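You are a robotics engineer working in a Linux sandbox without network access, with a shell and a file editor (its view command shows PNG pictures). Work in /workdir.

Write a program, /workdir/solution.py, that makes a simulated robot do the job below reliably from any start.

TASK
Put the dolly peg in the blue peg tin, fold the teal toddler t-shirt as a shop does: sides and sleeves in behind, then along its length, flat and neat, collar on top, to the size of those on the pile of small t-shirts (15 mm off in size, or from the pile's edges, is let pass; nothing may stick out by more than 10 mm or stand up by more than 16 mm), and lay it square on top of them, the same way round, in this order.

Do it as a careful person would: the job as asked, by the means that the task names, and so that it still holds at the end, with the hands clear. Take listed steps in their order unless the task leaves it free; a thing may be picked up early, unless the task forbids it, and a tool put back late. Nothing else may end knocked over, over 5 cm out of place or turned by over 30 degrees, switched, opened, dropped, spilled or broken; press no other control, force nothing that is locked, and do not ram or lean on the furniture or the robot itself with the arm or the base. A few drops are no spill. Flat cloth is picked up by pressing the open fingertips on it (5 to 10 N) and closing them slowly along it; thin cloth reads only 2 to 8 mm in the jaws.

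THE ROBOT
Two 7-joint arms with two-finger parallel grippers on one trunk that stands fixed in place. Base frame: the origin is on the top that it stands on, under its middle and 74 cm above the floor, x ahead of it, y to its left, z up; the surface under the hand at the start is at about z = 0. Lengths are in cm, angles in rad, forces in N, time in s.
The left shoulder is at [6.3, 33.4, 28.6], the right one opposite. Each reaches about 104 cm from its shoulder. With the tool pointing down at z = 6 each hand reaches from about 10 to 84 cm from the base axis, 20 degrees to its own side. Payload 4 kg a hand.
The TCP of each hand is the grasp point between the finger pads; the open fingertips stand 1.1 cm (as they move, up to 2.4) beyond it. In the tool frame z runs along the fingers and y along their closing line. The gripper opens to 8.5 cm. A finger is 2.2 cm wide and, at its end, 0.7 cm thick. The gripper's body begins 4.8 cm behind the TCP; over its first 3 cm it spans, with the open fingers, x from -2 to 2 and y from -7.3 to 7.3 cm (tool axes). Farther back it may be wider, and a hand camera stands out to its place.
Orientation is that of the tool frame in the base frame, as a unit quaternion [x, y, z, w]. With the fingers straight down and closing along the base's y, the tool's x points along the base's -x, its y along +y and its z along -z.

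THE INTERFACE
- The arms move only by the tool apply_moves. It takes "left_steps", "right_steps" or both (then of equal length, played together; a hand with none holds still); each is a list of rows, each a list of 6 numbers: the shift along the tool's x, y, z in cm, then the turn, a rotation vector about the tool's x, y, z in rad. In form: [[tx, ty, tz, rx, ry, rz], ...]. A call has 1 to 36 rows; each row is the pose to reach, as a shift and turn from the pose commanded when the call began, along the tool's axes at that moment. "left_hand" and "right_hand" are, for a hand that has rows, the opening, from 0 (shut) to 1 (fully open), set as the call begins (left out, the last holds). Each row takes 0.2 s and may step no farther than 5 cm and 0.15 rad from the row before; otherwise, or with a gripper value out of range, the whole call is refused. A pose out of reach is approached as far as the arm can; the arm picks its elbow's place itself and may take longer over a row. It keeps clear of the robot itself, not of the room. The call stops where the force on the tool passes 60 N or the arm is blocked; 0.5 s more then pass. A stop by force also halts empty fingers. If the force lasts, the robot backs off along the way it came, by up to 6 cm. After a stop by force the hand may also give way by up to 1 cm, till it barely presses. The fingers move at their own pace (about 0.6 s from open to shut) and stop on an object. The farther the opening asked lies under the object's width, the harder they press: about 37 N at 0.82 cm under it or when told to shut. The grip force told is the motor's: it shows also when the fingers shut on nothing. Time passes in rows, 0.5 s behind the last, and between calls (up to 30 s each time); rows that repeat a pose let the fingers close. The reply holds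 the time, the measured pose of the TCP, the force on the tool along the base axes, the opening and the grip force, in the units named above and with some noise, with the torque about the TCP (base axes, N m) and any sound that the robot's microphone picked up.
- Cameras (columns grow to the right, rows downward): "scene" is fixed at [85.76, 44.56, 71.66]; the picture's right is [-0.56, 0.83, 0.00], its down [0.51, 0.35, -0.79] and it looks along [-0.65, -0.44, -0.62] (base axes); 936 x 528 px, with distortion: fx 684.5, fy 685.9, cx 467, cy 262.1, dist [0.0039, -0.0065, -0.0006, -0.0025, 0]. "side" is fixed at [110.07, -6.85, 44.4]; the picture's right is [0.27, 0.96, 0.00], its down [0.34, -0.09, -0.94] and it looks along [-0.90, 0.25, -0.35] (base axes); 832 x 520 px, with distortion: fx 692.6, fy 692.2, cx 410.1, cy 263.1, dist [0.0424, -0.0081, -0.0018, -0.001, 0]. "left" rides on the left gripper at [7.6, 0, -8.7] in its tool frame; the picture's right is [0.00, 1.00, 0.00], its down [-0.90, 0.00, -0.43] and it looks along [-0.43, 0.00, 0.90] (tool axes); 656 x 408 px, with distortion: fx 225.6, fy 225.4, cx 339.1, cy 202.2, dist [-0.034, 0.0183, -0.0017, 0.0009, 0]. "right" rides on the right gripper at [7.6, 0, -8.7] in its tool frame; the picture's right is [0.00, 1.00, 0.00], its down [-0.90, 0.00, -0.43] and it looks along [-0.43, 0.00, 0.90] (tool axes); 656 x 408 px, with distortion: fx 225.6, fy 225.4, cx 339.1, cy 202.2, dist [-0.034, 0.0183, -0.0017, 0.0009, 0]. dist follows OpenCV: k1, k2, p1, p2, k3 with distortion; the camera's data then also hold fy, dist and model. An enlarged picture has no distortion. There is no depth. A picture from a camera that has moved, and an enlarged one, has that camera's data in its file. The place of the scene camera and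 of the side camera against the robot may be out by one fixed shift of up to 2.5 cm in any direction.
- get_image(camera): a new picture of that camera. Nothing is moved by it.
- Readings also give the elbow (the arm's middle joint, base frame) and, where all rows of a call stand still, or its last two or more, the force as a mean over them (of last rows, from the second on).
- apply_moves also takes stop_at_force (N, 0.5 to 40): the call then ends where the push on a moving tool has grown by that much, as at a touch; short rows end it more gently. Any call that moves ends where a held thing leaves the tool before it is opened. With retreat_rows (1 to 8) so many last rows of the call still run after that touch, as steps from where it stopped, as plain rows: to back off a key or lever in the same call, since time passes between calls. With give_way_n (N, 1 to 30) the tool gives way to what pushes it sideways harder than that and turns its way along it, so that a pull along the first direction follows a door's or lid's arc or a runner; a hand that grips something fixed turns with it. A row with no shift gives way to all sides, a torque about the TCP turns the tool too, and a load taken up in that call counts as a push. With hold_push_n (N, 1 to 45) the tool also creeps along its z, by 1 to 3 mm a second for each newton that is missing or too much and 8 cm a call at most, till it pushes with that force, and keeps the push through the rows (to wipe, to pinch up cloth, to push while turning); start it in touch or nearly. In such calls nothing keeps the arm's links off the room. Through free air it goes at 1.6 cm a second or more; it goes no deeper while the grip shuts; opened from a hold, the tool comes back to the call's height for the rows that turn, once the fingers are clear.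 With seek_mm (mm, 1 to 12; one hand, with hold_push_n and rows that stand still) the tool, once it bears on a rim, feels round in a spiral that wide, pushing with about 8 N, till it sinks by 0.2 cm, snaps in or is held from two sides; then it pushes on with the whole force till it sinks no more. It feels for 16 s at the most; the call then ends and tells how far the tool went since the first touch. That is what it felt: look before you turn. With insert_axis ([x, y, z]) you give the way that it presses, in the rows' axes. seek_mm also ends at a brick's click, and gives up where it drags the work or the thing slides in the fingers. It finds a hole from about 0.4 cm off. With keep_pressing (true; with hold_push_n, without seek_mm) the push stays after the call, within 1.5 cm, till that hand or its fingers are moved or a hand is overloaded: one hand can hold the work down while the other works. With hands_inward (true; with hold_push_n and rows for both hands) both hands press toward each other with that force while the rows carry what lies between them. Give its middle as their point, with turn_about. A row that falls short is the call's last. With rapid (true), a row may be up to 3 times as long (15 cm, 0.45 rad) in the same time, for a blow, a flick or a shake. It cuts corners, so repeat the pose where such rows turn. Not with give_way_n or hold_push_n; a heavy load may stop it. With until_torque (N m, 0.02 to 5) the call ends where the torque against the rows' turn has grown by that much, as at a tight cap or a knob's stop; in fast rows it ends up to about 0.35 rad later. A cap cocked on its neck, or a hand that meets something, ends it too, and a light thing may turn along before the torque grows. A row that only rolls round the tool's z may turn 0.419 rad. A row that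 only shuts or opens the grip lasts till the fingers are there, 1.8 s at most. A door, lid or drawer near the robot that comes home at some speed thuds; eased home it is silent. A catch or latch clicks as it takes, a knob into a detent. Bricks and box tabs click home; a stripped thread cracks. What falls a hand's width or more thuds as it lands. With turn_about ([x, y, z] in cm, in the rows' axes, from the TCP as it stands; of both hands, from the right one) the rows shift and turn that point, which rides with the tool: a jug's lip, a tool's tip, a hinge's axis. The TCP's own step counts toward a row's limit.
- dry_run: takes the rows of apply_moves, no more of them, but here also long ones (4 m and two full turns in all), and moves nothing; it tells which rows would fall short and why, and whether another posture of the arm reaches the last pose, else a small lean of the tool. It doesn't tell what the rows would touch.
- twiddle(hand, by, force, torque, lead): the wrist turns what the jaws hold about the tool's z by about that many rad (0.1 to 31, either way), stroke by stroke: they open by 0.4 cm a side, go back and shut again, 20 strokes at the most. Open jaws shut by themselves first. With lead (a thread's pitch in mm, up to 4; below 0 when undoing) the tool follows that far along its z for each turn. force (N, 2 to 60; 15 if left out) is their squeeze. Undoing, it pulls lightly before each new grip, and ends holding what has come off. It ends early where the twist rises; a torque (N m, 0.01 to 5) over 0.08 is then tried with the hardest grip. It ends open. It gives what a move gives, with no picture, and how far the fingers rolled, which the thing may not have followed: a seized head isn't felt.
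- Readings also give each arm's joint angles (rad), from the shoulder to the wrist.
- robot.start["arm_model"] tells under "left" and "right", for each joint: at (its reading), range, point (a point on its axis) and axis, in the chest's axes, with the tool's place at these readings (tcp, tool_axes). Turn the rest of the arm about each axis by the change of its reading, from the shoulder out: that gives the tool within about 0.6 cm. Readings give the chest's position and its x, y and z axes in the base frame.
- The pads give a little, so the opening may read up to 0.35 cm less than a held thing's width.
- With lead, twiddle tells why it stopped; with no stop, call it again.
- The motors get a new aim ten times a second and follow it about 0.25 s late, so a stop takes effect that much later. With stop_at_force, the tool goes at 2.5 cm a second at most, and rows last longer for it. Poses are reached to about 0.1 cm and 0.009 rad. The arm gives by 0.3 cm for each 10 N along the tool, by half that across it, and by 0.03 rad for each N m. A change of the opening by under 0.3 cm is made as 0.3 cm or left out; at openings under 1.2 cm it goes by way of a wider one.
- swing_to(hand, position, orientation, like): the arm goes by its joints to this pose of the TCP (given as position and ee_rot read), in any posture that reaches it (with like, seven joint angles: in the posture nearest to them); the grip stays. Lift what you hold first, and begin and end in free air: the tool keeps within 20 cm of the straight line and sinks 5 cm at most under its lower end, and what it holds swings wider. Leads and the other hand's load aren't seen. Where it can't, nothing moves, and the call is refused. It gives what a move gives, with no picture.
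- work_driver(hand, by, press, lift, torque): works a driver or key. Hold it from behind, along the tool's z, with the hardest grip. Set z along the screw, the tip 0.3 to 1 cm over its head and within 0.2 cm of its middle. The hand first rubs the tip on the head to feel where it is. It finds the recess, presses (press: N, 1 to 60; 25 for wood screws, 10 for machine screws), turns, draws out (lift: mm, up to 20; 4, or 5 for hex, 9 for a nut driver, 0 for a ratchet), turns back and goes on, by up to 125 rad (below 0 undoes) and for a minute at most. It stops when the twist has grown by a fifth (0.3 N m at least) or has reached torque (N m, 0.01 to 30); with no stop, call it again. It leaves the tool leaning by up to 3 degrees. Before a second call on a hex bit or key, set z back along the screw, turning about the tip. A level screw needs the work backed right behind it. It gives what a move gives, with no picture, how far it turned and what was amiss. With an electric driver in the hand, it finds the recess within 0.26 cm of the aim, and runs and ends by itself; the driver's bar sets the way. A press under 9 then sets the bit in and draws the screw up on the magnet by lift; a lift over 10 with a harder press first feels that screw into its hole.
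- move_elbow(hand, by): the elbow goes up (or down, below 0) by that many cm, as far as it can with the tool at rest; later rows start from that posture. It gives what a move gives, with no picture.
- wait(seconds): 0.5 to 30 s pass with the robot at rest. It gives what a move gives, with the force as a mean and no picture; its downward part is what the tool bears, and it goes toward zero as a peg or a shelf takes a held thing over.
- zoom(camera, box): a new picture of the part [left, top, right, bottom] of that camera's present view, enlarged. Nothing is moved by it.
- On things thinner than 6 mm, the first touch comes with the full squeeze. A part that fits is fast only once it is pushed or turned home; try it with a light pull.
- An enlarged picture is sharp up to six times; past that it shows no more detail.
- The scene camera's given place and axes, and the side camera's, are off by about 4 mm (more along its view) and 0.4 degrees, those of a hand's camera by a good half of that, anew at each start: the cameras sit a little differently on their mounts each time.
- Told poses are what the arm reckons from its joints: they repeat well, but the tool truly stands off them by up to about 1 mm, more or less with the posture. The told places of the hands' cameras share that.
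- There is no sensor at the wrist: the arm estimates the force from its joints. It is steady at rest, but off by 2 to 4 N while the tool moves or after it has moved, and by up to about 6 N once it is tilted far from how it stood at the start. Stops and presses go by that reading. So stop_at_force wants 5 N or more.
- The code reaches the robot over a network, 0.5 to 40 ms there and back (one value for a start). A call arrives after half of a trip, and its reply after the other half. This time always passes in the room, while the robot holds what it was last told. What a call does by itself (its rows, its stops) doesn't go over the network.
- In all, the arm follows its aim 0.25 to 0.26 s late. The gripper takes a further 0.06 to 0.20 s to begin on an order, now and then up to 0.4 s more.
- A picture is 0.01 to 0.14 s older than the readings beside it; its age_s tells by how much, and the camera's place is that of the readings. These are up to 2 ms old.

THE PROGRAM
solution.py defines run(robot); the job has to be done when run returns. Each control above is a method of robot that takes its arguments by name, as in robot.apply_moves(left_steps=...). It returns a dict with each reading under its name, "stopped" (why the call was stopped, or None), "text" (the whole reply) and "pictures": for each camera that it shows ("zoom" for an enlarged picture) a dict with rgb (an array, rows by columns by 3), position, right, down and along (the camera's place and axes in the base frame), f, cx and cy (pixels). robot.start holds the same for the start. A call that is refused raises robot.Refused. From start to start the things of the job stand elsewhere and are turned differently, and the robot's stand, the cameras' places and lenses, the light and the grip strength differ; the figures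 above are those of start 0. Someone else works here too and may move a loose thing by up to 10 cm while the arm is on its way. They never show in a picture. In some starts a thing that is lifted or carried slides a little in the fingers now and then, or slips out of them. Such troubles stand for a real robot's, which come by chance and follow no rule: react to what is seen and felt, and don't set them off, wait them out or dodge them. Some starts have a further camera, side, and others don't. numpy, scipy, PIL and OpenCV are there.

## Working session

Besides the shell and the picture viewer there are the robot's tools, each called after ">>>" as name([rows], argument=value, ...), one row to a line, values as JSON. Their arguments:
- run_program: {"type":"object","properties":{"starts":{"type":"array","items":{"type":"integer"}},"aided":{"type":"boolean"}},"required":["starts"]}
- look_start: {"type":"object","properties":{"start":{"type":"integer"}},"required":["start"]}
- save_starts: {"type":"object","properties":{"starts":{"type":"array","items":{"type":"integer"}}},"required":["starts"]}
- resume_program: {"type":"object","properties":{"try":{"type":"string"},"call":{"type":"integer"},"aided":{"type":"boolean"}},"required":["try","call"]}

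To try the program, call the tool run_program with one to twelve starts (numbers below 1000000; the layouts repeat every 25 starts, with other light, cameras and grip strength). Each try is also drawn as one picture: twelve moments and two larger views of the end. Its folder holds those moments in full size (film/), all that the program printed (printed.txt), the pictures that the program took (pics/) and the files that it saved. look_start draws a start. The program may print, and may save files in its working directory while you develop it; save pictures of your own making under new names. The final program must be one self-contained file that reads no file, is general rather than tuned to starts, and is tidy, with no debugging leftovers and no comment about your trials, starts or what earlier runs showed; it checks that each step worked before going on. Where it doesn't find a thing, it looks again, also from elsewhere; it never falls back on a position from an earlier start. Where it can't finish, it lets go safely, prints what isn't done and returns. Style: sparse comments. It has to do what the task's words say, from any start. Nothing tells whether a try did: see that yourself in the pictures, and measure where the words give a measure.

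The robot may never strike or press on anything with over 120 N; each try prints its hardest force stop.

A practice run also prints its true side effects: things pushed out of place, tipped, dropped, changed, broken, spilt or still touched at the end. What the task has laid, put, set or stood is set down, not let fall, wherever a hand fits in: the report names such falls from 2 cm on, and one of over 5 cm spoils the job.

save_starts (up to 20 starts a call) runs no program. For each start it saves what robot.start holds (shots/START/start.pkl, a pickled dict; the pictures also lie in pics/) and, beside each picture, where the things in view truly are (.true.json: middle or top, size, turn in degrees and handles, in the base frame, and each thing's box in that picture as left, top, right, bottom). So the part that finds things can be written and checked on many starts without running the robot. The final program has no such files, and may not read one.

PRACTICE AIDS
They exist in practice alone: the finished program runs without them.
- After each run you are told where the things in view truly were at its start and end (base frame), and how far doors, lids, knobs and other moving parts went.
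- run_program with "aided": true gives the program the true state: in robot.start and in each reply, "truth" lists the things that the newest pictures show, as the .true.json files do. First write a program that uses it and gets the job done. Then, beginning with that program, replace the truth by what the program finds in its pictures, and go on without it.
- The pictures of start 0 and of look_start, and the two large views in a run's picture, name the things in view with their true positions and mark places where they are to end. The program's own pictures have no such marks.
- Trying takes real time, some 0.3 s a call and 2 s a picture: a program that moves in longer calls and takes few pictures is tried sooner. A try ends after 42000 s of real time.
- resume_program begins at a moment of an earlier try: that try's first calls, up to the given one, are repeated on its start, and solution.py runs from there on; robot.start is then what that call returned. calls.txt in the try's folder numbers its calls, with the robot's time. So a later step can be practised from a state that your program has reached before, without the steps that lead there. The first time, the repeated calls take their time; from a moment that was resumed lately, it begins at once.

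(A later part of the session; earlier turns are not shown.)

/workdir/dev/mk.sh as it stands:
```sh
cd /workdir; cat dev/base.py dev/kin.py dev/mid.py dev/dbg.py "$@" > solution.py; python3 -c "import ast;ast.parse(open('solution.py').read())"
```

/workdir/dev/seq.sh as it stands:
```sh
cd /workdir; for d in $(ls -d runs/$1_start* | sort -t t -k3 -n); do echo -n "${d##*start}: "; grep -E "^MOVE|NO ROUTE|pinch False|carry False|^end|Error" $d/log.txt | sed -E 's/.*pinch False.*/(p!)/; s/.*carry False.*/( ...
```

>>> run_program(starts=[627,631,633,637,638,639,640,643,645,646,647,648], aided=true)

```text
start 627: the program ran to its end; ended at 497 s after 253 calls; force stops 0; side effects: none; picture: runs/044_start627/film.png
truly, at the start (base frame, cm): dolly peg middle [44.8, -16.9, 0.8], turned -115.0 degrees; peg tin top [59.0, -24.9, 0.4], turned -72.0 degrees; teal toddler t-shirt middle [37.8, -0.4, 2.3], its own corners (two of the hem, then the upper outer ends) [[28.7, -0.1, 0.2], [34.0, -7.5, 1.5], [41.0, -10.3, 1.1], [36.9, 10.3, 0.1]], the middle of its top edge [47.4, -6.3, 1.5], 24% lying open; folded red t-shirt middle [21.6, -17.6, 3.0], turned -91.0 degrees; folded cream t-shirt middle [22.2, -18.3, 1.0], turned -93.0 degrees; blue peg tin middle [59.0, -24.9, 1.8], turned -72.0 degrees
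truly, at the end (base frame, cm): dolly peg middle [59.0, -25.0, 1.2], turned -73.0 degrees; peg tin top [59.0, -24.9, 0.4], turned -72.0 degrees; teal toddler t-shirt middle [48.1, 10.0, 1.7], its own corners (two of the hem, then the upper outer ends) [[49.9, 6.0, 0.3], [38.1, 6.9, 0.2], [31.8, 6.8, 0.1], [49.3, 9.4, 1.6]], the middle of its top edge [44.6, 6.0, 0.2], 34% lying open; green tape gun middle [37.9, 44.2, 2.9], turned 5.0 degrees; brown carton right top flap middle [43.0, 63.0, 0.4], turned to -0.0 degrees (shut 90.0, open 0.0); brown carton back top flap middle [43.4, 66.5, 1.1], turned to 0.0 degrees (shut 90.0, open 0.0); brown carton right wall middle [34.5, 63.0, 0.4], turned to 2.0 degrees (shut 90.0, open 0.0); brown carton back wall middle [34.5, 66.5, 1.1], turned to 178.0 degrees (shut 90.0, open 0.0); brown carton right bottom flap middle [26.0, 63.0, 0.4], turned to -0.0 degrees (shut 90.0, open 0.0); brown carton back bottom flap middle [25.6, 66.5, 1.1], turned to 0.0 degrees (shut 90.0, open 0.0); blue peg tin middle [59.0, -24.9, 1.8], turned -72.0 degrees; brown carton front top flap middle [43.4, 81.5, 0.2], turned to 0.0 degrees (shut 90.0, open 0.0); brown carton left top flap middle [43.0, 85.0, 0.8], turned to 0.0 degrees (shut 90.0, open 0.0)
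truly, parts that move: brown carton right top flap turns from 90 (shut) to 0 (open) degrees: -0 at the start, -0 to -0 on the way, -0 at the end; brown carton back top flap turns from 90 (shut) to 0 (open) degrees: 0 at the start, 0 to 0 on the way, 0 at the end; brown carton right wall turns from 90 (shut) to 0 (open) degrees: 2 at the start, 2 to 2 on the way, 2 at the end; brown carton back wall turns from 90 (shut) to 0 (open) degrees: 178 at the start, 178 to 178 on the way, 178 at the end; brown carton right bottom flap turns from 90 (shut) to 0 (open) degrees: -0 at the start, -0 to -0 on the way, -0 at the end; brown carton back bottom flap turns from 90 (shut) to 0 (open) degrees: 0 at the start, 0 to 0 on the way, 0 at the end; brown carton front top flap turns from 90 (shut) to 0 (open) degrees: 0 at the start, 0 to 0 on the way, 0 at the end; brown carton left top flap turns from 90 (shut) to 0 (open) degrees: 0 at the start, 0 to 0 on the way, 0 at the end
Not finished (dev limit): the t-shirt is not neatly folded on the pile.

start 631: the program ran to its end; ended at 629 s after 286 calls; force stops 0; side effects: none; picture: runs/044_start631/film.png
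truly, at the start (base frame, cm): dolly peg middle [52.2, 8.7, 0.8], turned -14.0 degrees; peg tin top [44.7, 23.6, 0.4], turned -44.0 degrees; teal toddler t-shirt middle [16.1, 5.3, 2.3], its own corners (two of the hem, then the upper outer ends) [[20.9, -2.5, 0.2], [24.1, 6.1, 1.5], [22.5, 13.4, 1.1], [7.7, -1.4, 0.1]], the middle of its top edge [15.7, 16.5, 1.5], 24% lying open; folded red t-shirt middle [46.3, -13.5, 3.0], turned -15.0 degrees; folded cream t-shirt middle [47.2, -13.4, 1.0], turned -18.0 degrees; blue peg tin middle [44.7, 23.6, 1.8], turned -44.0 degrees
truly, at the end (base frame, cm): dolly peg middle [47.4, 24.8, 1.4], turned -49.0 degrees; peg tin top [47.3, 24.7, 0.6], turned -49.0 degrees; teal toddler t-shirt middle [30.2, 5.5, 1.4], its own corners (two of the hem, then the upper outer ends) [[32.3, 11.9, 0.2], [42.4, 25.7, 0.3], [26.8, 4.3, 0.1], [27.4, -13.3, 0.1]], the middle of its top edge [22.7, -2.5, 0.3], 49% lying open
truly, parts that move: brown carton right top flap turns from 90 (shut) to 0 (open) degrees: -0 at the start, -0 to -0 on the way, -0 at the end; brown carton right wall turns from 90 (shut) to 0 (open) degrees: 2 at the start, 2 to 2 on the way, 2 at the end; brown carton back top flap turns from 90 (shut) to 0 (open) degrees: 0 at the start, 0 to 0 on the way, 0 at the end
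Not finished (dev limit): the t-shirt is not neatly folded on the pile.

start 633: the program ran to its end; ended at 614 s after 297 calls; force stops 0; side effects: none; picture: runs/044_start633/film.png
truly, at the start (base frame, cm): dolly peg middle [54.8, 14.5, 0.8], turned 22.0 degrees; peg tin top [45.0, 27.4, 0.4], turned -18.0 degrees; teal toddler t-shirt middle [19.3, -4.7, 2.3], its own corners (two of the hem, then the upper outer ends) [[17.8, -13.6, 0.2], [25.9, -9.4, 1.5], [29.6, -2.9, 1.1], [8.6, -4.0, 0.1]], the middle of its top edge [26.5, 4.0, 1.5], 24% lying open; folded red t-shirt middle [49.2, -8.3, 3.0], turned 4.0 degrees; blue peg tin middle [45.0, 27.4, 1.8], turned -18.0 degrees; folded cream t-shirt middle [49.8, -7.6, 1.0], turned 1.0 degrees
truly, at the end (base frame, cm): dolly peg middle [44.8, 27.8, 1.2], turned -18.0 degrees; peg tin top [44.9, 27.5, 0.4], turned -18.0 degrees; teal toddler t-shirt middle [26.8, -11.5, 1.6], its own corners (two of the hem, then the upper outer ends) [[21.0, -9.9, 0.2], [17.7, -0.9, 2.8], [23.9, 0.4, 0.4], [37.3, -32.3, 0.4]], the middle of its top edge [29.8, -11.7, 1.4], 35% lying open; blue peg tin middle [44.9, 27.5, 1.8], turned -18.0 degrees
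truly, parts that move: brown carton right top flap turns from 90 (shut) to 0 (open) degrees: -0 at the start, -0 to -0 on the way, -0 at the end; brown carton right wall turns from 90 (shut) to 0 (open) degrees: 2 at the start, 2 to 2 on the way, 2 at the end; brown carton back top flap turns from 90 (shut) to 0 (open) degrees: 0 at the start, 0 to 0 on the way, 0 at the end
Not finished (dev limit): the t-shirt is not neatly folded on the pile.

start 637: the program ran to its end; ended at 470 s after 193 calls; force stops 0; side effects: none; picture: runs/044_start637/film.png
truly, at the start (base frame, cm): dolly peg middle [47.3, -39.7, 0.8], turned -67.0 degrees; peg tin top [59.9, -29.5, 0.4], turned -115.0 degrees; teal toddler t-shirt middle [38.8, -4.7, 2.3], its own corners (two of the hem, then the upper outer ends) [[30.9, -9.2, 0.2], [39.3, -12.7, 1.5], [46.7, -11.5, 1.1], [32.5, 4.0, 0.1]], the middle of its top edge [50.1, -4.8, 1.5], 24% lying open; folded red t-shirt middle [29.1, -31.1, 3.0], turned -59.0 degrees; blue peg tin middle [59.9, -29.5, 1.8], turned -115.0 degrees; folded cream t-shirt middle [29.8, -31.5, 1.0], turned -61.0 degrees
truly, at the end (base frame, cm): dolly peg middle [59.8, -30.2, 1.2], turned -115.0 degrees; peg tin top [59.9, -29.5, 0.4], turned -115.0 degrees; teal toddler t-shirt middle [39.9, -2.3, 0.7], its own corners (two of the hem, then the upper outer ends) [[21.8, 13.6, 0.2], [50.1, 18.5, 0.3], [63.0, -7.8, 0.1], [19.9, -17.1, 0.4]], the middle of its top edge [40.9, -7.4, 0.3], 79% lying open; brown carton back top flap middle [43.4, 56.5, 1.1], turned to 0.0 degrees (shut 90.0, open 0.0); brown carton right top flap middle [43.0, 53.0, 0.4], turned to -0.0 degrees (shut 90.0, open 0.0); brown carton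 back wall middle [34.5, 56.5, 1.1], turned to 178.0 degrees (shut 90.0, open 0.0); brown carton right wall middle [34.5, 53.0, 0.4], turned to 2.0 degrees (shut 90.0, open 0.0); green tape gun middle [37.9, 34.2, 2.9], turned 5.0 degrees; brown carton right bottom flap middle [26.0, 53.0, 0.4], turned to -0.0 degrees (shut 90.0, open 0.0); brown carton back bottom flap middle [25.6, 56.5, 1.1], turned to 0.0 degrees (shut 90.0, open 0.0); brown carton front top flap middle [43.4, 71.5, 0.2], turned to 0.0 degrees (shut 90.0, open 0.0); folded red t-shirt middle [29.1, -31.1, 3.0], turned -59.0 degrees; brown carton left top flap middle [43.0, 75.0, 0.8], turned to 0.0 degrees (shut 90.0, open 0.0); folded cream t-shirt middle [29.8, -31.5, 1.0], turned -61.0 degrees; blue peg tin middle [59.9, -29.5, 1.8], turned -115.0 degrees; brown carton left wall middle [34.5, 75.0, 0.8], turned to 2.0 degrees (shut 90.0, open 0.0)
truly, parts that move: brown carton back top flap turns from 90 (shut) to 0 (open) degrees: 0 at the start, 0 to 0 on the way, 0 at the end; brown carton right top flap turns from 90 (shut) to 0 (open) degrees: -0 at the start, -0 to -0 on the way, -0 at the end; brown carton back wall turns from 90 (shut) to 0 (open) degrees: 178 at the start, 178 to 178 on the way, 178 at the end; brown carton right wall turns from 90 (shut) to 0 (open) degrees: 2 at the start, 2 to 2 on the way, 2 at the end; brown carton right bottom flap turns from 90 (shut) to 0 (open) degrees: -0 at the start, -0 to -0 on the way, -0 at the end; brown carton back bottom flap turns from 90 (shut) to 0 (open) degrees: 0 at the start, 0 to 0 on the way, 0 at the end; brown carton front top flap turns from 90 (shut) to 0 (open) degrees: 0 at the start, 0 to 0 on the way, 0 at the end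; brown carton left top flap turns from 90 (shut) to 0 (open) degrees: 0 at the start, 0 to 0 on the way, 0 at the end
Not finished (dev limit): the t-shirt is not neatly folded on the pile.

start 638: the program ran to its end; ended at 544 s after 214 calls; force stops 0; side effects: none; picture: runs/044_start638/film.png
truly, at the start (base frame, cm): dolly peg middle [41.9, 39.6, 0.8], turned 73.0 degrees; peg tin top [20.2, 53.4, 0.4], turned 77.0 degrees; teal toddler t-shirt middle [25.1, 13.1, 2.3], its own corners (two of the hem, then the upper outer ends) [[33.9, 11.1, 0.2], [30.2, 19.4, 1.5], [23.9, 23.5, 1.1], [23.8, 2.5, 0.1]], the middle of its top edge [16.9, 20.8, 1.5], 24% lying open; folded red t-shirt middle [50.1, 20.2, 3.0], turned 13.0 degrees; folded cream t-shirt middle [50.8, 20.3, 1.0], turned 10.0 degrees; blue peg tin middle [20.2, 53.4, 1.8], turned 77.0 degrees
truly, at the end (base frame, cm): dolly peg middle [20.4, 53.8, 1.2], turned 76.0 degrees; peg tin top [20.2, 53.4, 0.4], turned 77.0 degrees; teal toddler t-shirt middle [27.5, -9.9, 0.5], its own corners (two of the hem, then the upper outer ends) [[43.2, 7.2, 0.2], [46.8, -10.0, 1.6], [17.5, -13.2, 2.1], [13.2, 5.4, 0.9]], the middle of its top edge [11.4, -16.9, 0.2], 79% lying open; blue peg tin middle [20.2, 53.4, 1.8], turned 77.0 degrees; folded red t-shirt middle [50.1, 20.2, 3.0], turned 13.0 degrees; folded cream t-shirt middle [50.8, 20.3, 1.0], turned 10.0 degrees
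truly, parts that move: brown carton right bottom flap turns from 90 (shut) to 0 (open) degrees: -0 at the start, -0 to -0 on the way, -0 at the end; brown carton right wall turns from 90 (shut) to 0 (open) degrees: 2 at the start, 2 to 2 on the way, 2 at the end; brown carton back bottom flap turns from 90 (shut) to 0 (open) degrees: 0 at the start, 0 to 0 on the way, 0 at the end; brown carton back wall turns from 90 (shut) to 0 (open) degrees: 178 at the start, 178 to 178 on the way, 178 at the end; brown carton back top flap turns from 90 (shut) to 0 (open) degrees: 0 at the start, 0 to 0 on the way, 0 at the end; brown carton right top flap turns from 90 (shut) to 0 (open) degrees: -0 at the start, -0 to -0 on the way, -0 at the end
Not finished (dev limit): the t-shirt is not neatly folded on the pile.

start 639: the program ran to its end; ended at 704 s after 366 calls; force stops 0; side effects: none; picture: runs/044_start639/film.png
truly, at the start (base frame, cm): dolly peg middle [42.7, -6.4, 0.8], turned -51.0 degrees; peg tin top [48.3, 6.8, 0.4], turned -13.0 degrees; teal toddler t-shirt middle [16.7, 5.7, 2.3], its own corners (two of the hem, then the upper outer ends) [[14.0, -3.1, 0.2], [22.6, 0.2, 1.5], [27.1, 6.2, 1.1], [6.1, 7.6, 0.1]], the middle of its top edge [24.9, 13.4, 1.5], 24% lying open; folded red t-shirt middle [29.3, -15.7, 3.0], turned -50.0 degrees; folded cream t-shirt middle [30.1, -15.9, 1.0], turned -52.0 degrees; blue peg tin middle [48.3, 6.8, 1.8], turned -13.0 degrees
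truly, at the end (base frame, cm): dolly peg middle [48.8, 6.8, 1.2], turned -14.0 degrees; peg tin top [48.6, 6.9, 0.4], turned -13.0 degrees; teal toddler t-shirt middle [28.7, -16.6, 5.1], its own corners (two of the hem, then the upper outer ends) [[32.9, -5.1, 4.9], [39.6, -14.4, 4.5], [26.5, -11.8, 4.9], [30.9, -16.9, 5.0]], the middle of its top edge [35.8, -10.1, 4.8], 30% lying open
truly, parts that move: brown carton right wall turns from 90 (shut) to 0 (open) degrees: 2 at the start, 2 to 2 on the way, 2 at the end; brown carton right bottom flap turns from 90 (shut) to 0 (open) degrees: -0 at the start, -0 to -0 on the way, -0 at the end; brown carton back wall turns from 90 (shut) to 0 (open) degrees: 178 at the start, 178 to 178 on the way, 178 at the end; brown carton back top flap turns from 90 (shut) to 0 (open) degrees: 0 at the start, 0 to 0 on the way, 0 at the end; brown carton back bottom flap turns from 90 (shut) to 0 (open) degrees: 0 at the start, 0 to 0 on the way, 0 at the end
The peg is in the tin and the t-shirt lies folded on the pile.

start 640: the program ran to its end; ended at 643 s after 280 calls; force stops 0; side effects: none; picture: runs/044_start640/film.png
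truly, at the start (base frame, cm): dolly peg middle [51.4, 11.8, 0.8], turned -138.0 degrees; peg tin top [52.6, 25.9, 0.4], turned -14.0 degrees; teal toddler t-shirt middle [15.0, 0.8, 2.3], its own corners (two of the hem, then the upper outer ends) [[20.5, -6.5, 0.2], [23.0, 2.3, 1.5], [20.8, 9.5, 1.1], [7.2, -6.5, 0.1]], the middle of its top edge [13.7, 12.0, 1.5], 24% lying open; blue peg tin middle [52.6, 25.9, 1.8], turned -14.0 degrees; folded red t-shirt middle [46.5, -17.4, 3.0], turned -1.0 degrees; folded cream t-shirt middle [47.2, -16.8, 1.0], turned -4.0 degrees
truly, at the end (base frame, cm): dolly peg middle [52.1, 26.1, 1.2], turned 165.0 degrees; peg tin top [53.0, 25.5, 0.4], turned -15.0 degrees; teal toddler t-shirt middle [44.6, 6.5, 2.0], its own corners (two of the hem, then the upper outer ends) [[45.0, 7.4, 1.5], [39.6, 7.2, 0.2], [31.9, -2.1, 0.1], [39.4, 13.8, 0.1]], the middle of its top edge [39.1, -1.6, 3.7], 30% lying open; blue peg tin middle [53.0, 25.5, 1.8], turned -15.0 degrees; folded red t-shirt middle [46.5, -17.4, 3.0], turned -1.0 degrees; folded cream t-shirt middle [47.2, -16.8, 1.0], turned -4.0 degrees
Not finished (dev limit): the t-shirt is not neatly folded on the pile.

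start 643: the program ran to its end; ended at 500 s after 258 calls; force stops 0; side effects: none; picture: runs/044_start643/film.png
truly, at the start (base frame, cm): dolly peg middle [42.1, -27.7, 0.8], turned -107.0 degrees; peg tin top [60.9, -19.9, 0.4], turned 65.0 degrees; teal toddler t-shirt middle [41.7, 5.1, 2.3], its own corners (two of the hem, then the upper outer ends) [[32.8, 3.5, 0.2], [39.5, -2.7, 1.5], [46.9, -4.0, 1.1], [38.7, 15.4, 0.1]], the middle of its top edge [52.3, 1.3, 1.5], 24% lying open; blue peg tin middle [60.9, -19.9, 1.8], turned 65.0 degrees; folded red t-shirt middle [25.2, -23.6, 3.0], turned -109.0 degrees; folded cream t-shirt middle [25.3, -24.5, 1.0], turned -111.0 degrees; green tape gun middle [37.9, 44.2, 2.9], turned 5.0 degrees
truly, at the end (base frame, cm): dolly peg middle [60.6, -20.1, 1.2], turned -115.0 degrees; peg tin top [60.9, -19.9, 0.4], turned 65.0 degrees; teal toddler t-shirt middle [23.4, -23.2, 5.0], its own corners (two of the hem, then the upper outer ends) [[35.4, -16.3, 2.8], [28.8, -31.5, 4.5], [26.9, -20.2, 5.4], [24.4, -27.3, 5.1]], the middle of its top edge [32.7, -28.0, 4.2], 31% lying open; folded red t-shirt middle [25.2, -23.6, 3.0], turned -109.0 degrees; folded cream t-shirt middle [25.3, -24.5, 1.0], turned -111.0 degrees; blue peg tin middle [60.9, -19.9, 1.8], turned 65.0 degrees
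truly, parts that move: brown carton right top flap turns from 90 (shut) to 0 (open) degrees: -0 at the start, -0 to -0 on the way, -0 at the end; brown carton back top flap turns from 90 (shut) to 0 (open) degrees: 0 at the start, 0 to 0 on the way, 0 at the end; brown carton right wall turns from 90 (shut) to 0 (open) degrees: 2 at the start, 2 to 2 on the way, 2 at the end; brown carton back wall turns from 90 (shut) to 0 (open) degrees: 178 at the start, 178 to 178 on the way, 178 at the end; brown carton right bottom flap turns from 90 (shut) to 0 (open) degrees: -0 at the start, -0 to -0 on the way, -0 at the end; brown carton back bottom flap turns from 90 (shut) to 0 (open) degrees: 0 at the start, 0 to 0 on the way, 0 at the end; brown carton front top flap turns from 90 (shut) to 0 (open) degrees: 0 at the start, 0 to 0 on the way, 0 at the end; brown carton left top flap turns from 90 (shut) to 0 (open) degrees: 0 at the start, 0 to 0 on the way, 0 at the end
The peg is in the tin and the t-shirt lies folded on the pile.

start 645: the program ran to its end; ended at 620 s after 337 calls; force stops 0; side effects: none; picture: runs/044_start645/film.png
truly, at the start (base frame, cm): dolly peg middle [48.1, 3.8, 0.8], turned 28.0 degrees; peg tin top [42.1, 18.6, 0.4], turned 180.0 degrees; teal toddler t-shirt middle [21.3, 2.5, 2.3], its own corners (two of the hem, then the upper outer ends) [[22.8, -6.5, 0.2], [29.0, 0.2, 1.5], [30.4, 7.6, 1.1], [11.0, -0.4, 0.1]], the middle of its top edge [25.3, 13.1, 1.5], 24% lying open; folded red t-shirt middle [41.7, -13.4, 3.0], turned 2.0 degrees; blue peg tin middle [42.1, 18.6, 1.8], turned 180.0 degrees; folded cream t-shirt middle [42.3, -12.7, 1.0], turned 0.0 degrees
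truly, at the end (base frame, cm): dolly peg middle [42.3, 19.3, 1.2], turned -1.0 degrees; peg tin top [42.2, 18.9, 0.4], turned 179.0 degrees; teal toddler t-shirt middle [42.0, -14.3, 5.1], its own corners (two of the hem, then the upper outer ends) [[36.0, -6.4, 4.9], [47.5, -8.2, 4.7], [39.4, -11.8, 5.3], [44.4, -10.3, 6.2]], the middle of its top edge [41.6, -3.3, 4.1], 31% lying open; blue peg tin middle [42.2, 18.9, 1.8], turned 179.0 degrees
truly, parts that move: brown carton right top flap turns from 90 (shut) to 0 (open) degrees: -0 at the start, -0 to -0 on the way, -0 at the end; brown carton right wall turns from 90 (shut) to 0 (open) degrees: 2 at the start, 2 to 2 on the way, 2 at the end; brown carton back top flap turns from 90 (shut) to 0 (open) degrees: 0 at the start, 0 to 0 on the way, 0 at the end
The peg is in the tin and the t-shirt lies folded on the pile.

start 646: the program ran to its end; ended at 579 s after 285 calls; force stops 0; side effects: none; picture: runs/044_start646/film.png
truly, at the start (base frame, cm): dolly peg middle [40.4, -29.4, 0.8], turned -100.0 degrees; peg tin top [53.4, -24.9, 0.4], turned -126.0 degrees; teal toddler t-shirt middle [25.6, -4.5, 2.3], its own corners (two of the hem, then the upper outer ends) [[18.2, -9.8, 0.2], [27.0, -12.5, 1.5], [34.2, -10.5, 1.1], [18.4, 3.4, 0.1]], the middle of its top edge [36.8, -3.4, 1.5], 24% lying open; folded red t-shirt middle [24.7, -25.3, 3.0], turned -101.0 degrees; folded cream t-shirt middle [24.9, -26.1, 1.0], turned -104.0 degrees; blue peg tin middle [53.4, -24.9, 1.8], turned -126.0 degrees
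truly, at the end (base frame, cm): dolly peg middle [53.3, -25.3, 1.2], turned -127.0 degrees; peg tin top [53.4, -24.9, 0.4], turned -126.0 degrees; teal toddler t-shirt middle [29.1, 3.1, 0.6], its own corners (two of the hem, then the upper outer ends) [[36.3, 27.3, 1.9], [48.0, 4.9, 0.4], [26.2, -17.1, 1.0], [39.4, -2.0, 1.9]], the middle of its top edge [16.6, -7.5, 1.4], 61% lying open; green tape gun middle [32.9, 39.2, 2.9], turned 5.0 degrees; brown carton back top flap middle [38.4, 61.5, 1.1], turned to 0.0 degrees (shut 90.0, open 0.0); brown carton right wall middle [29.5, 58.0, 0.4], turned to 2.0 degrees (shut 90.0, open 0.0); brown carton back wall middle [29.5, 61.5, 1.1], turned to 178.0 degrees (shut 90.0, open 0.0); brown carton right bottom flap middle [21.0, 58.0, 0.4], turned to -0.0 degrees (shut 90.0, open 0.0); blue peg tin middle [53.4, -24.9, 1.8], turned -126.0 degrees; brown carton back bottom flap middle [20.6, 61.5, 1.1], turned to 0.0 degrees (shut 90.0, open 0.0); brown carton front top flap middle [38.4, 76.5, 0.2], turned to 0.0 degrees (shut 90.0, open 0.0); brown carton left top flap middle [38.0, 80.0, 0.8], turned to 0.0 degrees (shut 90.0, open 0.0); folded red t-shirt middle [24.7, -25.3, 3.0], turned -101.0 degrees; folded cream t-shirt middle [24.9, -26.1, 1.0], turned -104.0 degrees; brown carton left wall middle [29.5, 80.0, 0.8], turned to 2.0 degrees (shut 90.0, open 0.0)
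truly, parts that move: brown carton right top flap turns from 90 (shut) to 0 (open) degrees: -0 at the start, -0 to -0 on the way, -0 at the end; brown carton back top flap turns from 90 (shut) to 0 (open) degrees: 0 at the start, 0 to 0 on the way, 0 at the end; brown carton right wall turns from 90 (shut) to 0 (open) degrees: 2 at the start, 2 to 2 on the way, 2 at the end; brown carton back wall turns from 90 (shut) to 0 (open) degrees: 178 at the start, 178 to 178 on the way, 178 at the end; brown carton right bottom flap turns from 90 (shut) to 0 (open) degrees: -0 at the start, -0 to -0 on the way, -0 at the end; brown carton back bottom flap turns from 90 (shut) to 0 (open) degrees: 0 at the start, 0 to 0 on the way, 0 at the end; brown carton front top flap turns from 90 (shut) to 0 (open) degrees: 0 at the start, 0 to 0 on the way, 0 at the end; brown carton left top flap turns from 90 (shut) to 0 (open) degrees: 0 at the start, 0 to 0 on the way, 0 at the end
Not finished (dev limit): the t-shirt is not neatly folded on the pile.

start 647: the program ran to its end; ended at 495 s after 246 calls; force stops 0; side effects: none; picture: runs/044_start647/film.png
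truly, at the start (base frame, cm): dolly peg middle [45.1, -41.7, 0.8], turned -78.0 degrees; peg tin top [48.9, -27.7, 0.4], turned -93.0 degrees; teal toddler t-shirt middle [34.9, -8.0, 2.3], its own corners (two of the hem, then the upper outer ends) [[26.0, -10.0, 0.2], [33.0, -15.9, 1.5], [40.4, -16.8, 1.1], [31.4, 2.1, 0.1]], the middle of its top edge [45.6, -11.4, 1.5], 24% lying open; folded red t-shirt middle [25.8, -36.1, 3.0], turned -94.0 degrees; blue peg tin middle [48.9, -27.7, 1.8], turned -93.0 degrees; folded cream t-shirt middle [26.3, -36.8, 1.0], turned -96.0 degrees
truly, at the end (base frame, cm): dolly peg middle [48.9, -28.0, 1.2], turned -93.0 degrees; peg tin top [48.9, -27.7, 0.4], turned -93.0 degrees; teal toddler t-shirt middle [23.9, -35.8, 5.1], its own corners (two of the hem, then the upper outer ends) [[33.2, -29.2, 5.0], [31.7, -41.6, 4.5], [27.4, -31.8, 4.7], [25.4, -39.1, 5.5]], the middle of its top edge [34.4, -36.9, 4.2], 29% lying open; brown carton back top flap middle [38.4, 56.5, 1.1], turned to 0.0 degrees (shut 90.0, open 0.0); brown carton right top flap middle [38.0, 53.0, 0.4], turned to -0.0 degrees (shut 90.0, open 0.0); green tape gun middle [32.9, 34.2, 2.9], turned 5.0 degrees; brown carton back wall middle [29.5, 56.5, 1.1], turned to 178.0 degrees (shut 90.0, open 0.0); brown carton right wall middle [29.5, 53.0, 0.4], turned to 2.0 degrees (shut 90.0, open 0.0); brown carton front top flap middle [38.4, 71.5, 0.2], turned to 0.0 degrees (shut 90.0, open 0.0); brown carton left top flap middle [38.0, 75.0, 0.8], turned to 0.0 degrees (shut 90.0, open 0.0); brown carton right bottom flap middle [21.0, 53.0, 0.4], turned to -0.0 degrees (shut 90.0, open 0.0); brown carton back bottom flap middle [20.6, 56.5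, 1.1], turned to 0.0 degrees (shut 90.0, open 0.0); brown carton left wall middle [29.5, 75.0, 0.8], turned to 2.0 degrees (shut 90.0, open 0.0); brown carton left bottom flap middle [21.0, 75.0, 0.8], turned to 0.0 degrees (shut 90.0, open 0.0)
truly, parts that move: brown carton back top flap turns from 90 (shut) to 0 (open) degrees: 0 at the start, 0 to 0 on the way, 0 at the end; brown carton right top flap turns from 90 (shut) to 0 (open) degrees: -0 at the start, -0 to -0 on the way, -0 at the end; brown carton back wall turns from 90 (shut) to 0 (open) degrees: 178 at the start, 178 to 178 on the way, 178 at the end; brown carton right wall turns from 90 (shut) to 0 (open) degrees: 2 at the start, 2 to 2 on the way, 2 at the end; brown carton front top flap turns from 90 (shut) to 0 (open) degrees: 0 at the start, 0 to 0 on the way, 0 at the end; brown carton left top flap turns from 90 (shut) to 0 (open) degrees: 0 at the start, 0 to 0 on the way, 0 at the end; brown carton right bottom flap turns from 90 (shut) to 0 (open) degrees: -0 at the start, -0 to -0 on the way, -0 at the end; brown carton back bottom flap turns from 90 (shut) to 0 (open) degrees: 0 at the start, 0 to 0 on the way, 0 at the end
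The peg is in the tin and the t-shirt lies folded on the pile.

start 648: the program ran to its end; ended at 556 s after 269 calls; force stops 0; side effects: none; picture: runs/044_start648/film.png
truly, at the start (base frame, cm): dolly peg middle [54.6, 8.1, 0.8], turned -157.0 degrees; peg tin top [53.7, 21.1, 0.4], turned -35.0 degrees; teal toddler t-shirt middle [20.0, 6.4, 2.3], its own corners (two of the hem, then the upper outer ends) [[25.5, -0.9, 0.2], [28.0, 7.9, 1.5], [25.8, 15.1, 1.1], [12.2, -0.9, 0.1]], the middle of its top edge [18.7, 17.6, 1.5], 24% lying open; folded red t-shirt middle [49.5, -14.0, 3.0], turned 2.0 degrees; folded cream t-shirt middle [50.2, -13.3, 1.0], turned 0.0 degrees; blue peg tin middle [53.7, 21.1, 1.8], turned -35.0 degrees
truly, at the end (base frame, cm): dolly peg middle [54.2, 21.6, 1.2], turned 144.0 degrees; peg tin top [54.2, 21.2, 0.4], turned -36.0 degrees; teal toddler t-shirt middle [23.5, 12.3, 0.5], its own corners (two of the hem, then the upper outer ends) [[20.3, 36.7, 0.4], [0.1, 16.9, 1.1], [19.1, -4.9, 0.1], [38.4, 17.0, 0.1]], the middle of its top edge [35.6, -0.6, 0.2], 92% lying open; blue peg tin middle [54.2, 21.2, 1.8], turned -36.0 degrees
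truly, parts that move: brown carton right top flap turns from 90 (shut) to 0 (open) degrees: -0 at the start, -0 to -0 on the way, -0 at the end; brown carton right wall turns from 90 (shut) to 0 (open) degrees: 2 at the start, 2 to 2 on the way, 2 at the end; brown carton back top flap turns from 90 (shut) to 0 (open) degrees: 0 at the start, 0 to 0 on the way, 0 at the end
Not finished (dev limit): the t-shirt is not neatly folded on the pile.
```

```bash
cd /workdir; cat src/v2.txt; sh dev/seq.sh 044 2>&1 | cut -c1-400 | head -60
```

```text
LIMIT=(28,5600)
627: kite hung cuffs open open side strip packet stacked kite end 5767 Not finished (dev limit): the t-shirt is not neatly folded o
631: kite hung cuffs open open open open side strip packet kite kite end 5930 Not finished (dev limit): the t-shirt is not neatly folded o
633: kite hung cuffs open open NR kite hung open side strip (p!) strip (p!) NR open (c!) kite end 5981 Not finished (dev limit): the t-shirt is not neatly folded o
637: kite hung cuffs open open side strip packet kite kite hung end 5686 Not finished (dev limit): the t-shirt is not neatly folded o
638: kite hung cuffs open open NR cuffs open open NR cuffs open open side end 5889 Not finished (dev limit): the t-shirt is not neatly folded o
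639: kite hung cuffs open open open open side strip packet stacked end 6244 The peg is in the tin and the t-shirt lies folded on the pil
640: kite hung cuffs (c!) open (p!) open open side NR side NR kite hung cuffs (c!) kite end 6038 Not finished (dev limit): the t-shirt is not neatly folded o
643: kite hung cuffs open side strip packet stacked end 5473 The peg is in the tin and the t-shirt lies folded on the pil
645: kite hung cuffs side strip packet stacked end 5588 The peg is in the tin and the t-shirt lies folded on the pil
646: kite kite hung cuffs open side strip packet stacked kite hung end 5916 Not finished (dev limit): the t-shirt is not neatly folded o
647: kite hung cuffs open open side strip packet stacked end 5577 The peg is in the tin and the t-shirt lies folded on the pil
648: kite hung cuffs open open side strip packet kite kite hung open end 5732 Not finished (dev limit): the t-shirt is not neatly folded o
```

```bash
cd /workdir; wc -l src/*.py; cat dev/seq.sh; cat src/e9.py; cat src/z_dbg.py; cat src/mk.sh
```

```text
   275 src/a_core.py
   273 src/b_see.py
   154 src/c_shirt.py
   233 src/d_plan.py
    50 src/e10.py
    27 src/e8.py
    88 src/e9.py
   189 src/e_work.py
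   191 src/f_peg.py
   369 src/g_fold.py
    20 src/h_run.py
    28 src/z_dbg.py
  1897 total
cd /workdir; for d in $(ls -d runs/$1_start* | sort -t t -k3 -n); do echo -n "${d##*start}: "; grep -E "^MOVE|NO ROUTE|pinch False|carry False|^end|Error" $d/log.txt | sed -E 's/.*pinch False.*/(p!)/; s/.*carry False.*/(c!)/; s/MOVE //; s/ +NO ROUTE.*/NR/' | tr '\n' ' '; tail -1 $d/printed.txt | cut -c1-60; done
VARIANTS={}
LIMIT=(11,5400)
def fm(a,n=1): return np.round(np.asarray(a,float),n).tolist()
def instrument():
    G=globals(); G.update(VARIANTS.get(startno(),{})); log('variant',VARIANTS.get(startno()))
    S={'top':0,'ops':0}
    go,swing,can=Bot.go,Bot.swing,Bot.can
    def go2(self,paths,*a,**k):
        ok=go(self,paths,*a,**k)
        if not ok: show(self,'   GO CUT')
        return ok
    def swing2(self,s,q):
        ok=swing(self,s,q)
        if not ok or self.last['time']>25: log('   swing',s,fm(q),ok)
        return ok
    def can2(self,paths):
        ok=can(self,paths)
        if not ok: log('   CANNOT',self.verdict[:400].replace('\n',' / '),{s:fm(p[-1]) for s,p in paths.items()})
        return ok
    Bot.go,Bot.swing,Bot.can=go2,swing2,can2
    pinch,carry,let_go,handle=Worker.pinch,Worker.carry,Worker.let_go,Worker.handle
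    def pinch2(self,poses,opening):
        ok=pinch(self,poses,opening); show(self.bot,f' pinch {ok} '+str({s:fm(q,2) for s,q in poses.items()}))
        log('        joints',[self.bot.last[s+'_joint angles'] for s in SIDES]); return ok
    def carry2(self,paths):
        ok=carry(self,paths); show(self.bot,f' carry {ok} '+str({s:fm(p[-1],2) for s,p in paths.items()})); return ok
    Worker.pinch,Worker.carry=pinch2,carry2
    pat=Worker.pat
    def pat2(self,places,way,floor):
        ok=pat(self,places,way,floor); t=tee(self.bot); log(f'   pat {ok} {len(places)}',t and t['top_z']); return ok
    Worker.pat=pat2
    see,make,moves,lie=ShirtWork.see,ShirtWork.make,ShirtWork.moves,Cloth.lie
    def lie2(self,c):
        if not hasattr(self,'_lie'): self._lie=lie(self,c)
        return self._lie
    Cloth.lie=lie2
    def see2(self):
        c=see(self); S['top']+=1; b=c.block(self.angle); g=c.grid; im=np.clip(c.view.rgb,0,255).astype(np.uint8)[...,::-1].copy()
        show(self.worker.bot,f'SEE {S["top"]} {self.stage}')
        msg=f'        area {c.area:.0f} print {c.print_area:.0f} block {fm(b.frame.centre)} {math.degrees(b.frame.angle):.1f} size {fm(b.size)} ragged {b.ragged:.1f}'
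        t=tee(self.worker.bot)
        px=lambda p:np.round(g.cells(p)[...,::-1]).astype(np.int32)
        raw=im.copy()
        if self.stage not in('packet','stacked','pressed'):
            l=c.lie(self.catalogue); msg+=f'\n        lie {fm(l.frame.centre)} {math.degrees(l.frame.angle):.0f} crease {math.degrees(wrap(l.crease.angle)):.1f} {l.crease.offset:.1f} misfit {l.misfit:.2f}'
            if l.misfit<1.5:
                for p in px(l.place(dense(PATTERN,1.0))): cv2.circle(im,tuple(map(int,p)),1,(0,0,255),-1)
        if self.stage in ON_PILE:
            msg+=f'\n        corners vs pile {fm(self.pile.frame.local(b.frame.place(rectangle(b.size)))-rectangle(self.size))}'
            cv2.polylines(im,[px(self.pile.frame.place(rectangle(self.size)))],True,(0,255,255),1)
        log(msg)
        cv2.imwrite(f'top{S["top"]}_{self.stage}.jpg',im,[1,92])
        keep(f'view{S["top"]}',dict(rgb=raw,corner=g.corner,scale=g.scale,mask=np.packbits(c.mask),shape=g.shape,truth=self.worker.bot.last.get('truth'),colours=self.worker.colours,colour=c.view.table_is,stage=self.stage,angle=self.angle))
        return c
    KINDS=[f'arm{i}' for i in range(5,19)]+[f'body{i}' for i in range(7,19)]+[f'own{i}' for i in range(10,19)]+[f'room{i}' for i in range(10,19)]+['near','far','wrist','out','elbow','twist','lean']
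    def moves2(self,stage,keys,frames,middle,costs=0.0):
        if S['ops']>=LIMIT[0] or time.time()-T0>LIMIT[1]: raise Trouble('dev limit')
        self.planner.tried.clear(); r=moves(self,stage,keys,frames,middle,costs)
        if stage=='packet' and np.ndim(costs)==0: return r
        if not r:
            f,p=min(self.planner.tried,key=lambda t:t[0].max()); i,j=np.unravel_index(f.argmax(),f.shape)
            log(f'   NO ROUTE {stage}',fm(f.max()),'cross' if j==0 else 'LR'[(j-1)//51]+':'+KINDS[(j-1)%51],'key',i,'of',len(p),fm(p[i]))
        else: log(f'   plan {stage} {len(r)} routes cost {r[0].cost:.1f}','' if np.ndim(costs)==0 else f'best: total {self.parts[1][0]:.0f} own {self.parts[2][0]:.0f} later {self.parts[3][0]:.0f}',f'cpu {time.process_time():.0f}')
        return r
    def make2(self,ms,*a):
        if not ms: return False
        if ms[0].stage=='packet': m=min(ms,key=lambda m:m.cost); log(f'   plan packet {len(ms)} routes cost {m.cost:.1f} pull',fm(norm(m.poses[2,0,:2]-m.poses[1,0,:2])))
        t=time.time(); log(f'MOVE {ms[0].stage}'); ok=make(self,ms,*a); S['ops']+=ok
        if not ok: log('   NO ROUTE (refused)')
        else: log(f'   -> {self.stage} angle {math.degrees(self.angle):.0f} place {fm(self.place)} took {time.time()-t:.0f}r', {k.split()[1]:(v['centre'][:2],v['yaw']) for k,v in tru(self.worker.bot).items() if k in('blue peg tin','folded red t-shirt')})
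        return ok
    ShirtWork.see,ShirtWork.make,ShirtWork.moves=see2,make2,moves2
    pmove,pin,loc=PegWork.move,PegWork.in_tin,Worker.locate
    def pmove2(self,peg):
        log('peg seen',fm(peg.centre),round(math.degrees(peg.angle)),'true',tru(self.bot).get('dolly peg')); ok=pmove(self,peg); show(self.bot,f'peg move {ok}'); return ok
    def pin2(self):
        ok=pin(self); log('in tin',ok); return ok
    def loc2(self,name,finder):
        r=loc(self,name,finder); t=tru(self.bot).get({'tin':'blue peg tin','pile':'folded red t-shirt'}[name]) or {}
        log(f'{name} {fm(r[0].frame.centre,2)} {math.degrees(r[0].frame.angle):.1f} {fm(r[0].size)} true {t.get("centre")} {t.get("yaw")} {t.get("size")}'); return r
    PegWork.move,PegWork.in_tin,Worker.locate=pmove2,pin2,loc2
run0=run
def run(robot):
    instrument()
    try: run0(robot)
    except Exception:
        import traceback; log(traceback.format_exc()); print('CRASH')
    log('end',round(time.time()-T0))
import time,os,re,pickle
T0=time.time()
def dev_model():
    return pickle.load(open('/workdir/shots/0/start.pkl','rb'))
def log(*a):
    with open('log.txt','a') as f: print(*a,file=f)
def startno():
    m=re.search(r'start(\d+)',os.getcwd()); return int(m.group(1)) if m else -1
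def tru(b):
    return {t['name']:t for t in b.last.get('truth') or []}
def tee(b):
    return tru(b).get('teal toddler t-shirt')
def show(b,tag):
    L=b.last; t=tee(b)
    s=f"[{time.time()-T0:5.0f}r {L['time']:5.1f}s] {tag} {'STOP ' if L['stopped'] else ''}"
    for h in SIDES:
        s+=f" | {h[0]} {[round(v,1) for v in L[h+'_position']]} w{L[h+'_width']} g{L[h+'_gripper_force']} F{L[h+'_ft_force']}"
    if t: s+=f"\n        tee {t['own_corners']} neck {t['neck']} top {t['top_z']} open {t['lies_open']}".replace(', ',',')
    extra=[l for l in L['text'].split('\n') if not re.match(r'(time|left_|right_|chest|left joints|right joints)',l)]
    extra=[l[:200] for l in extra if 'as much as was asked' not in l]
    if extra: s+='\n        '+' / '.join(extra)
    log(s)
def snap(b,*cams):
    for c in cams or ('scene','side'):
        try: b.picture(c)
        except b.robot.Refused: pass
def keep(name,obj):
    pickle.dump(obj,open(name+'.pkl','wb'))
cd /workdir/src; cat [a-y]_*.py z_dbg.py "$@" > ../solution.py; python3 -c "import ast;ast.parse(open('../solution.py').read())"
```

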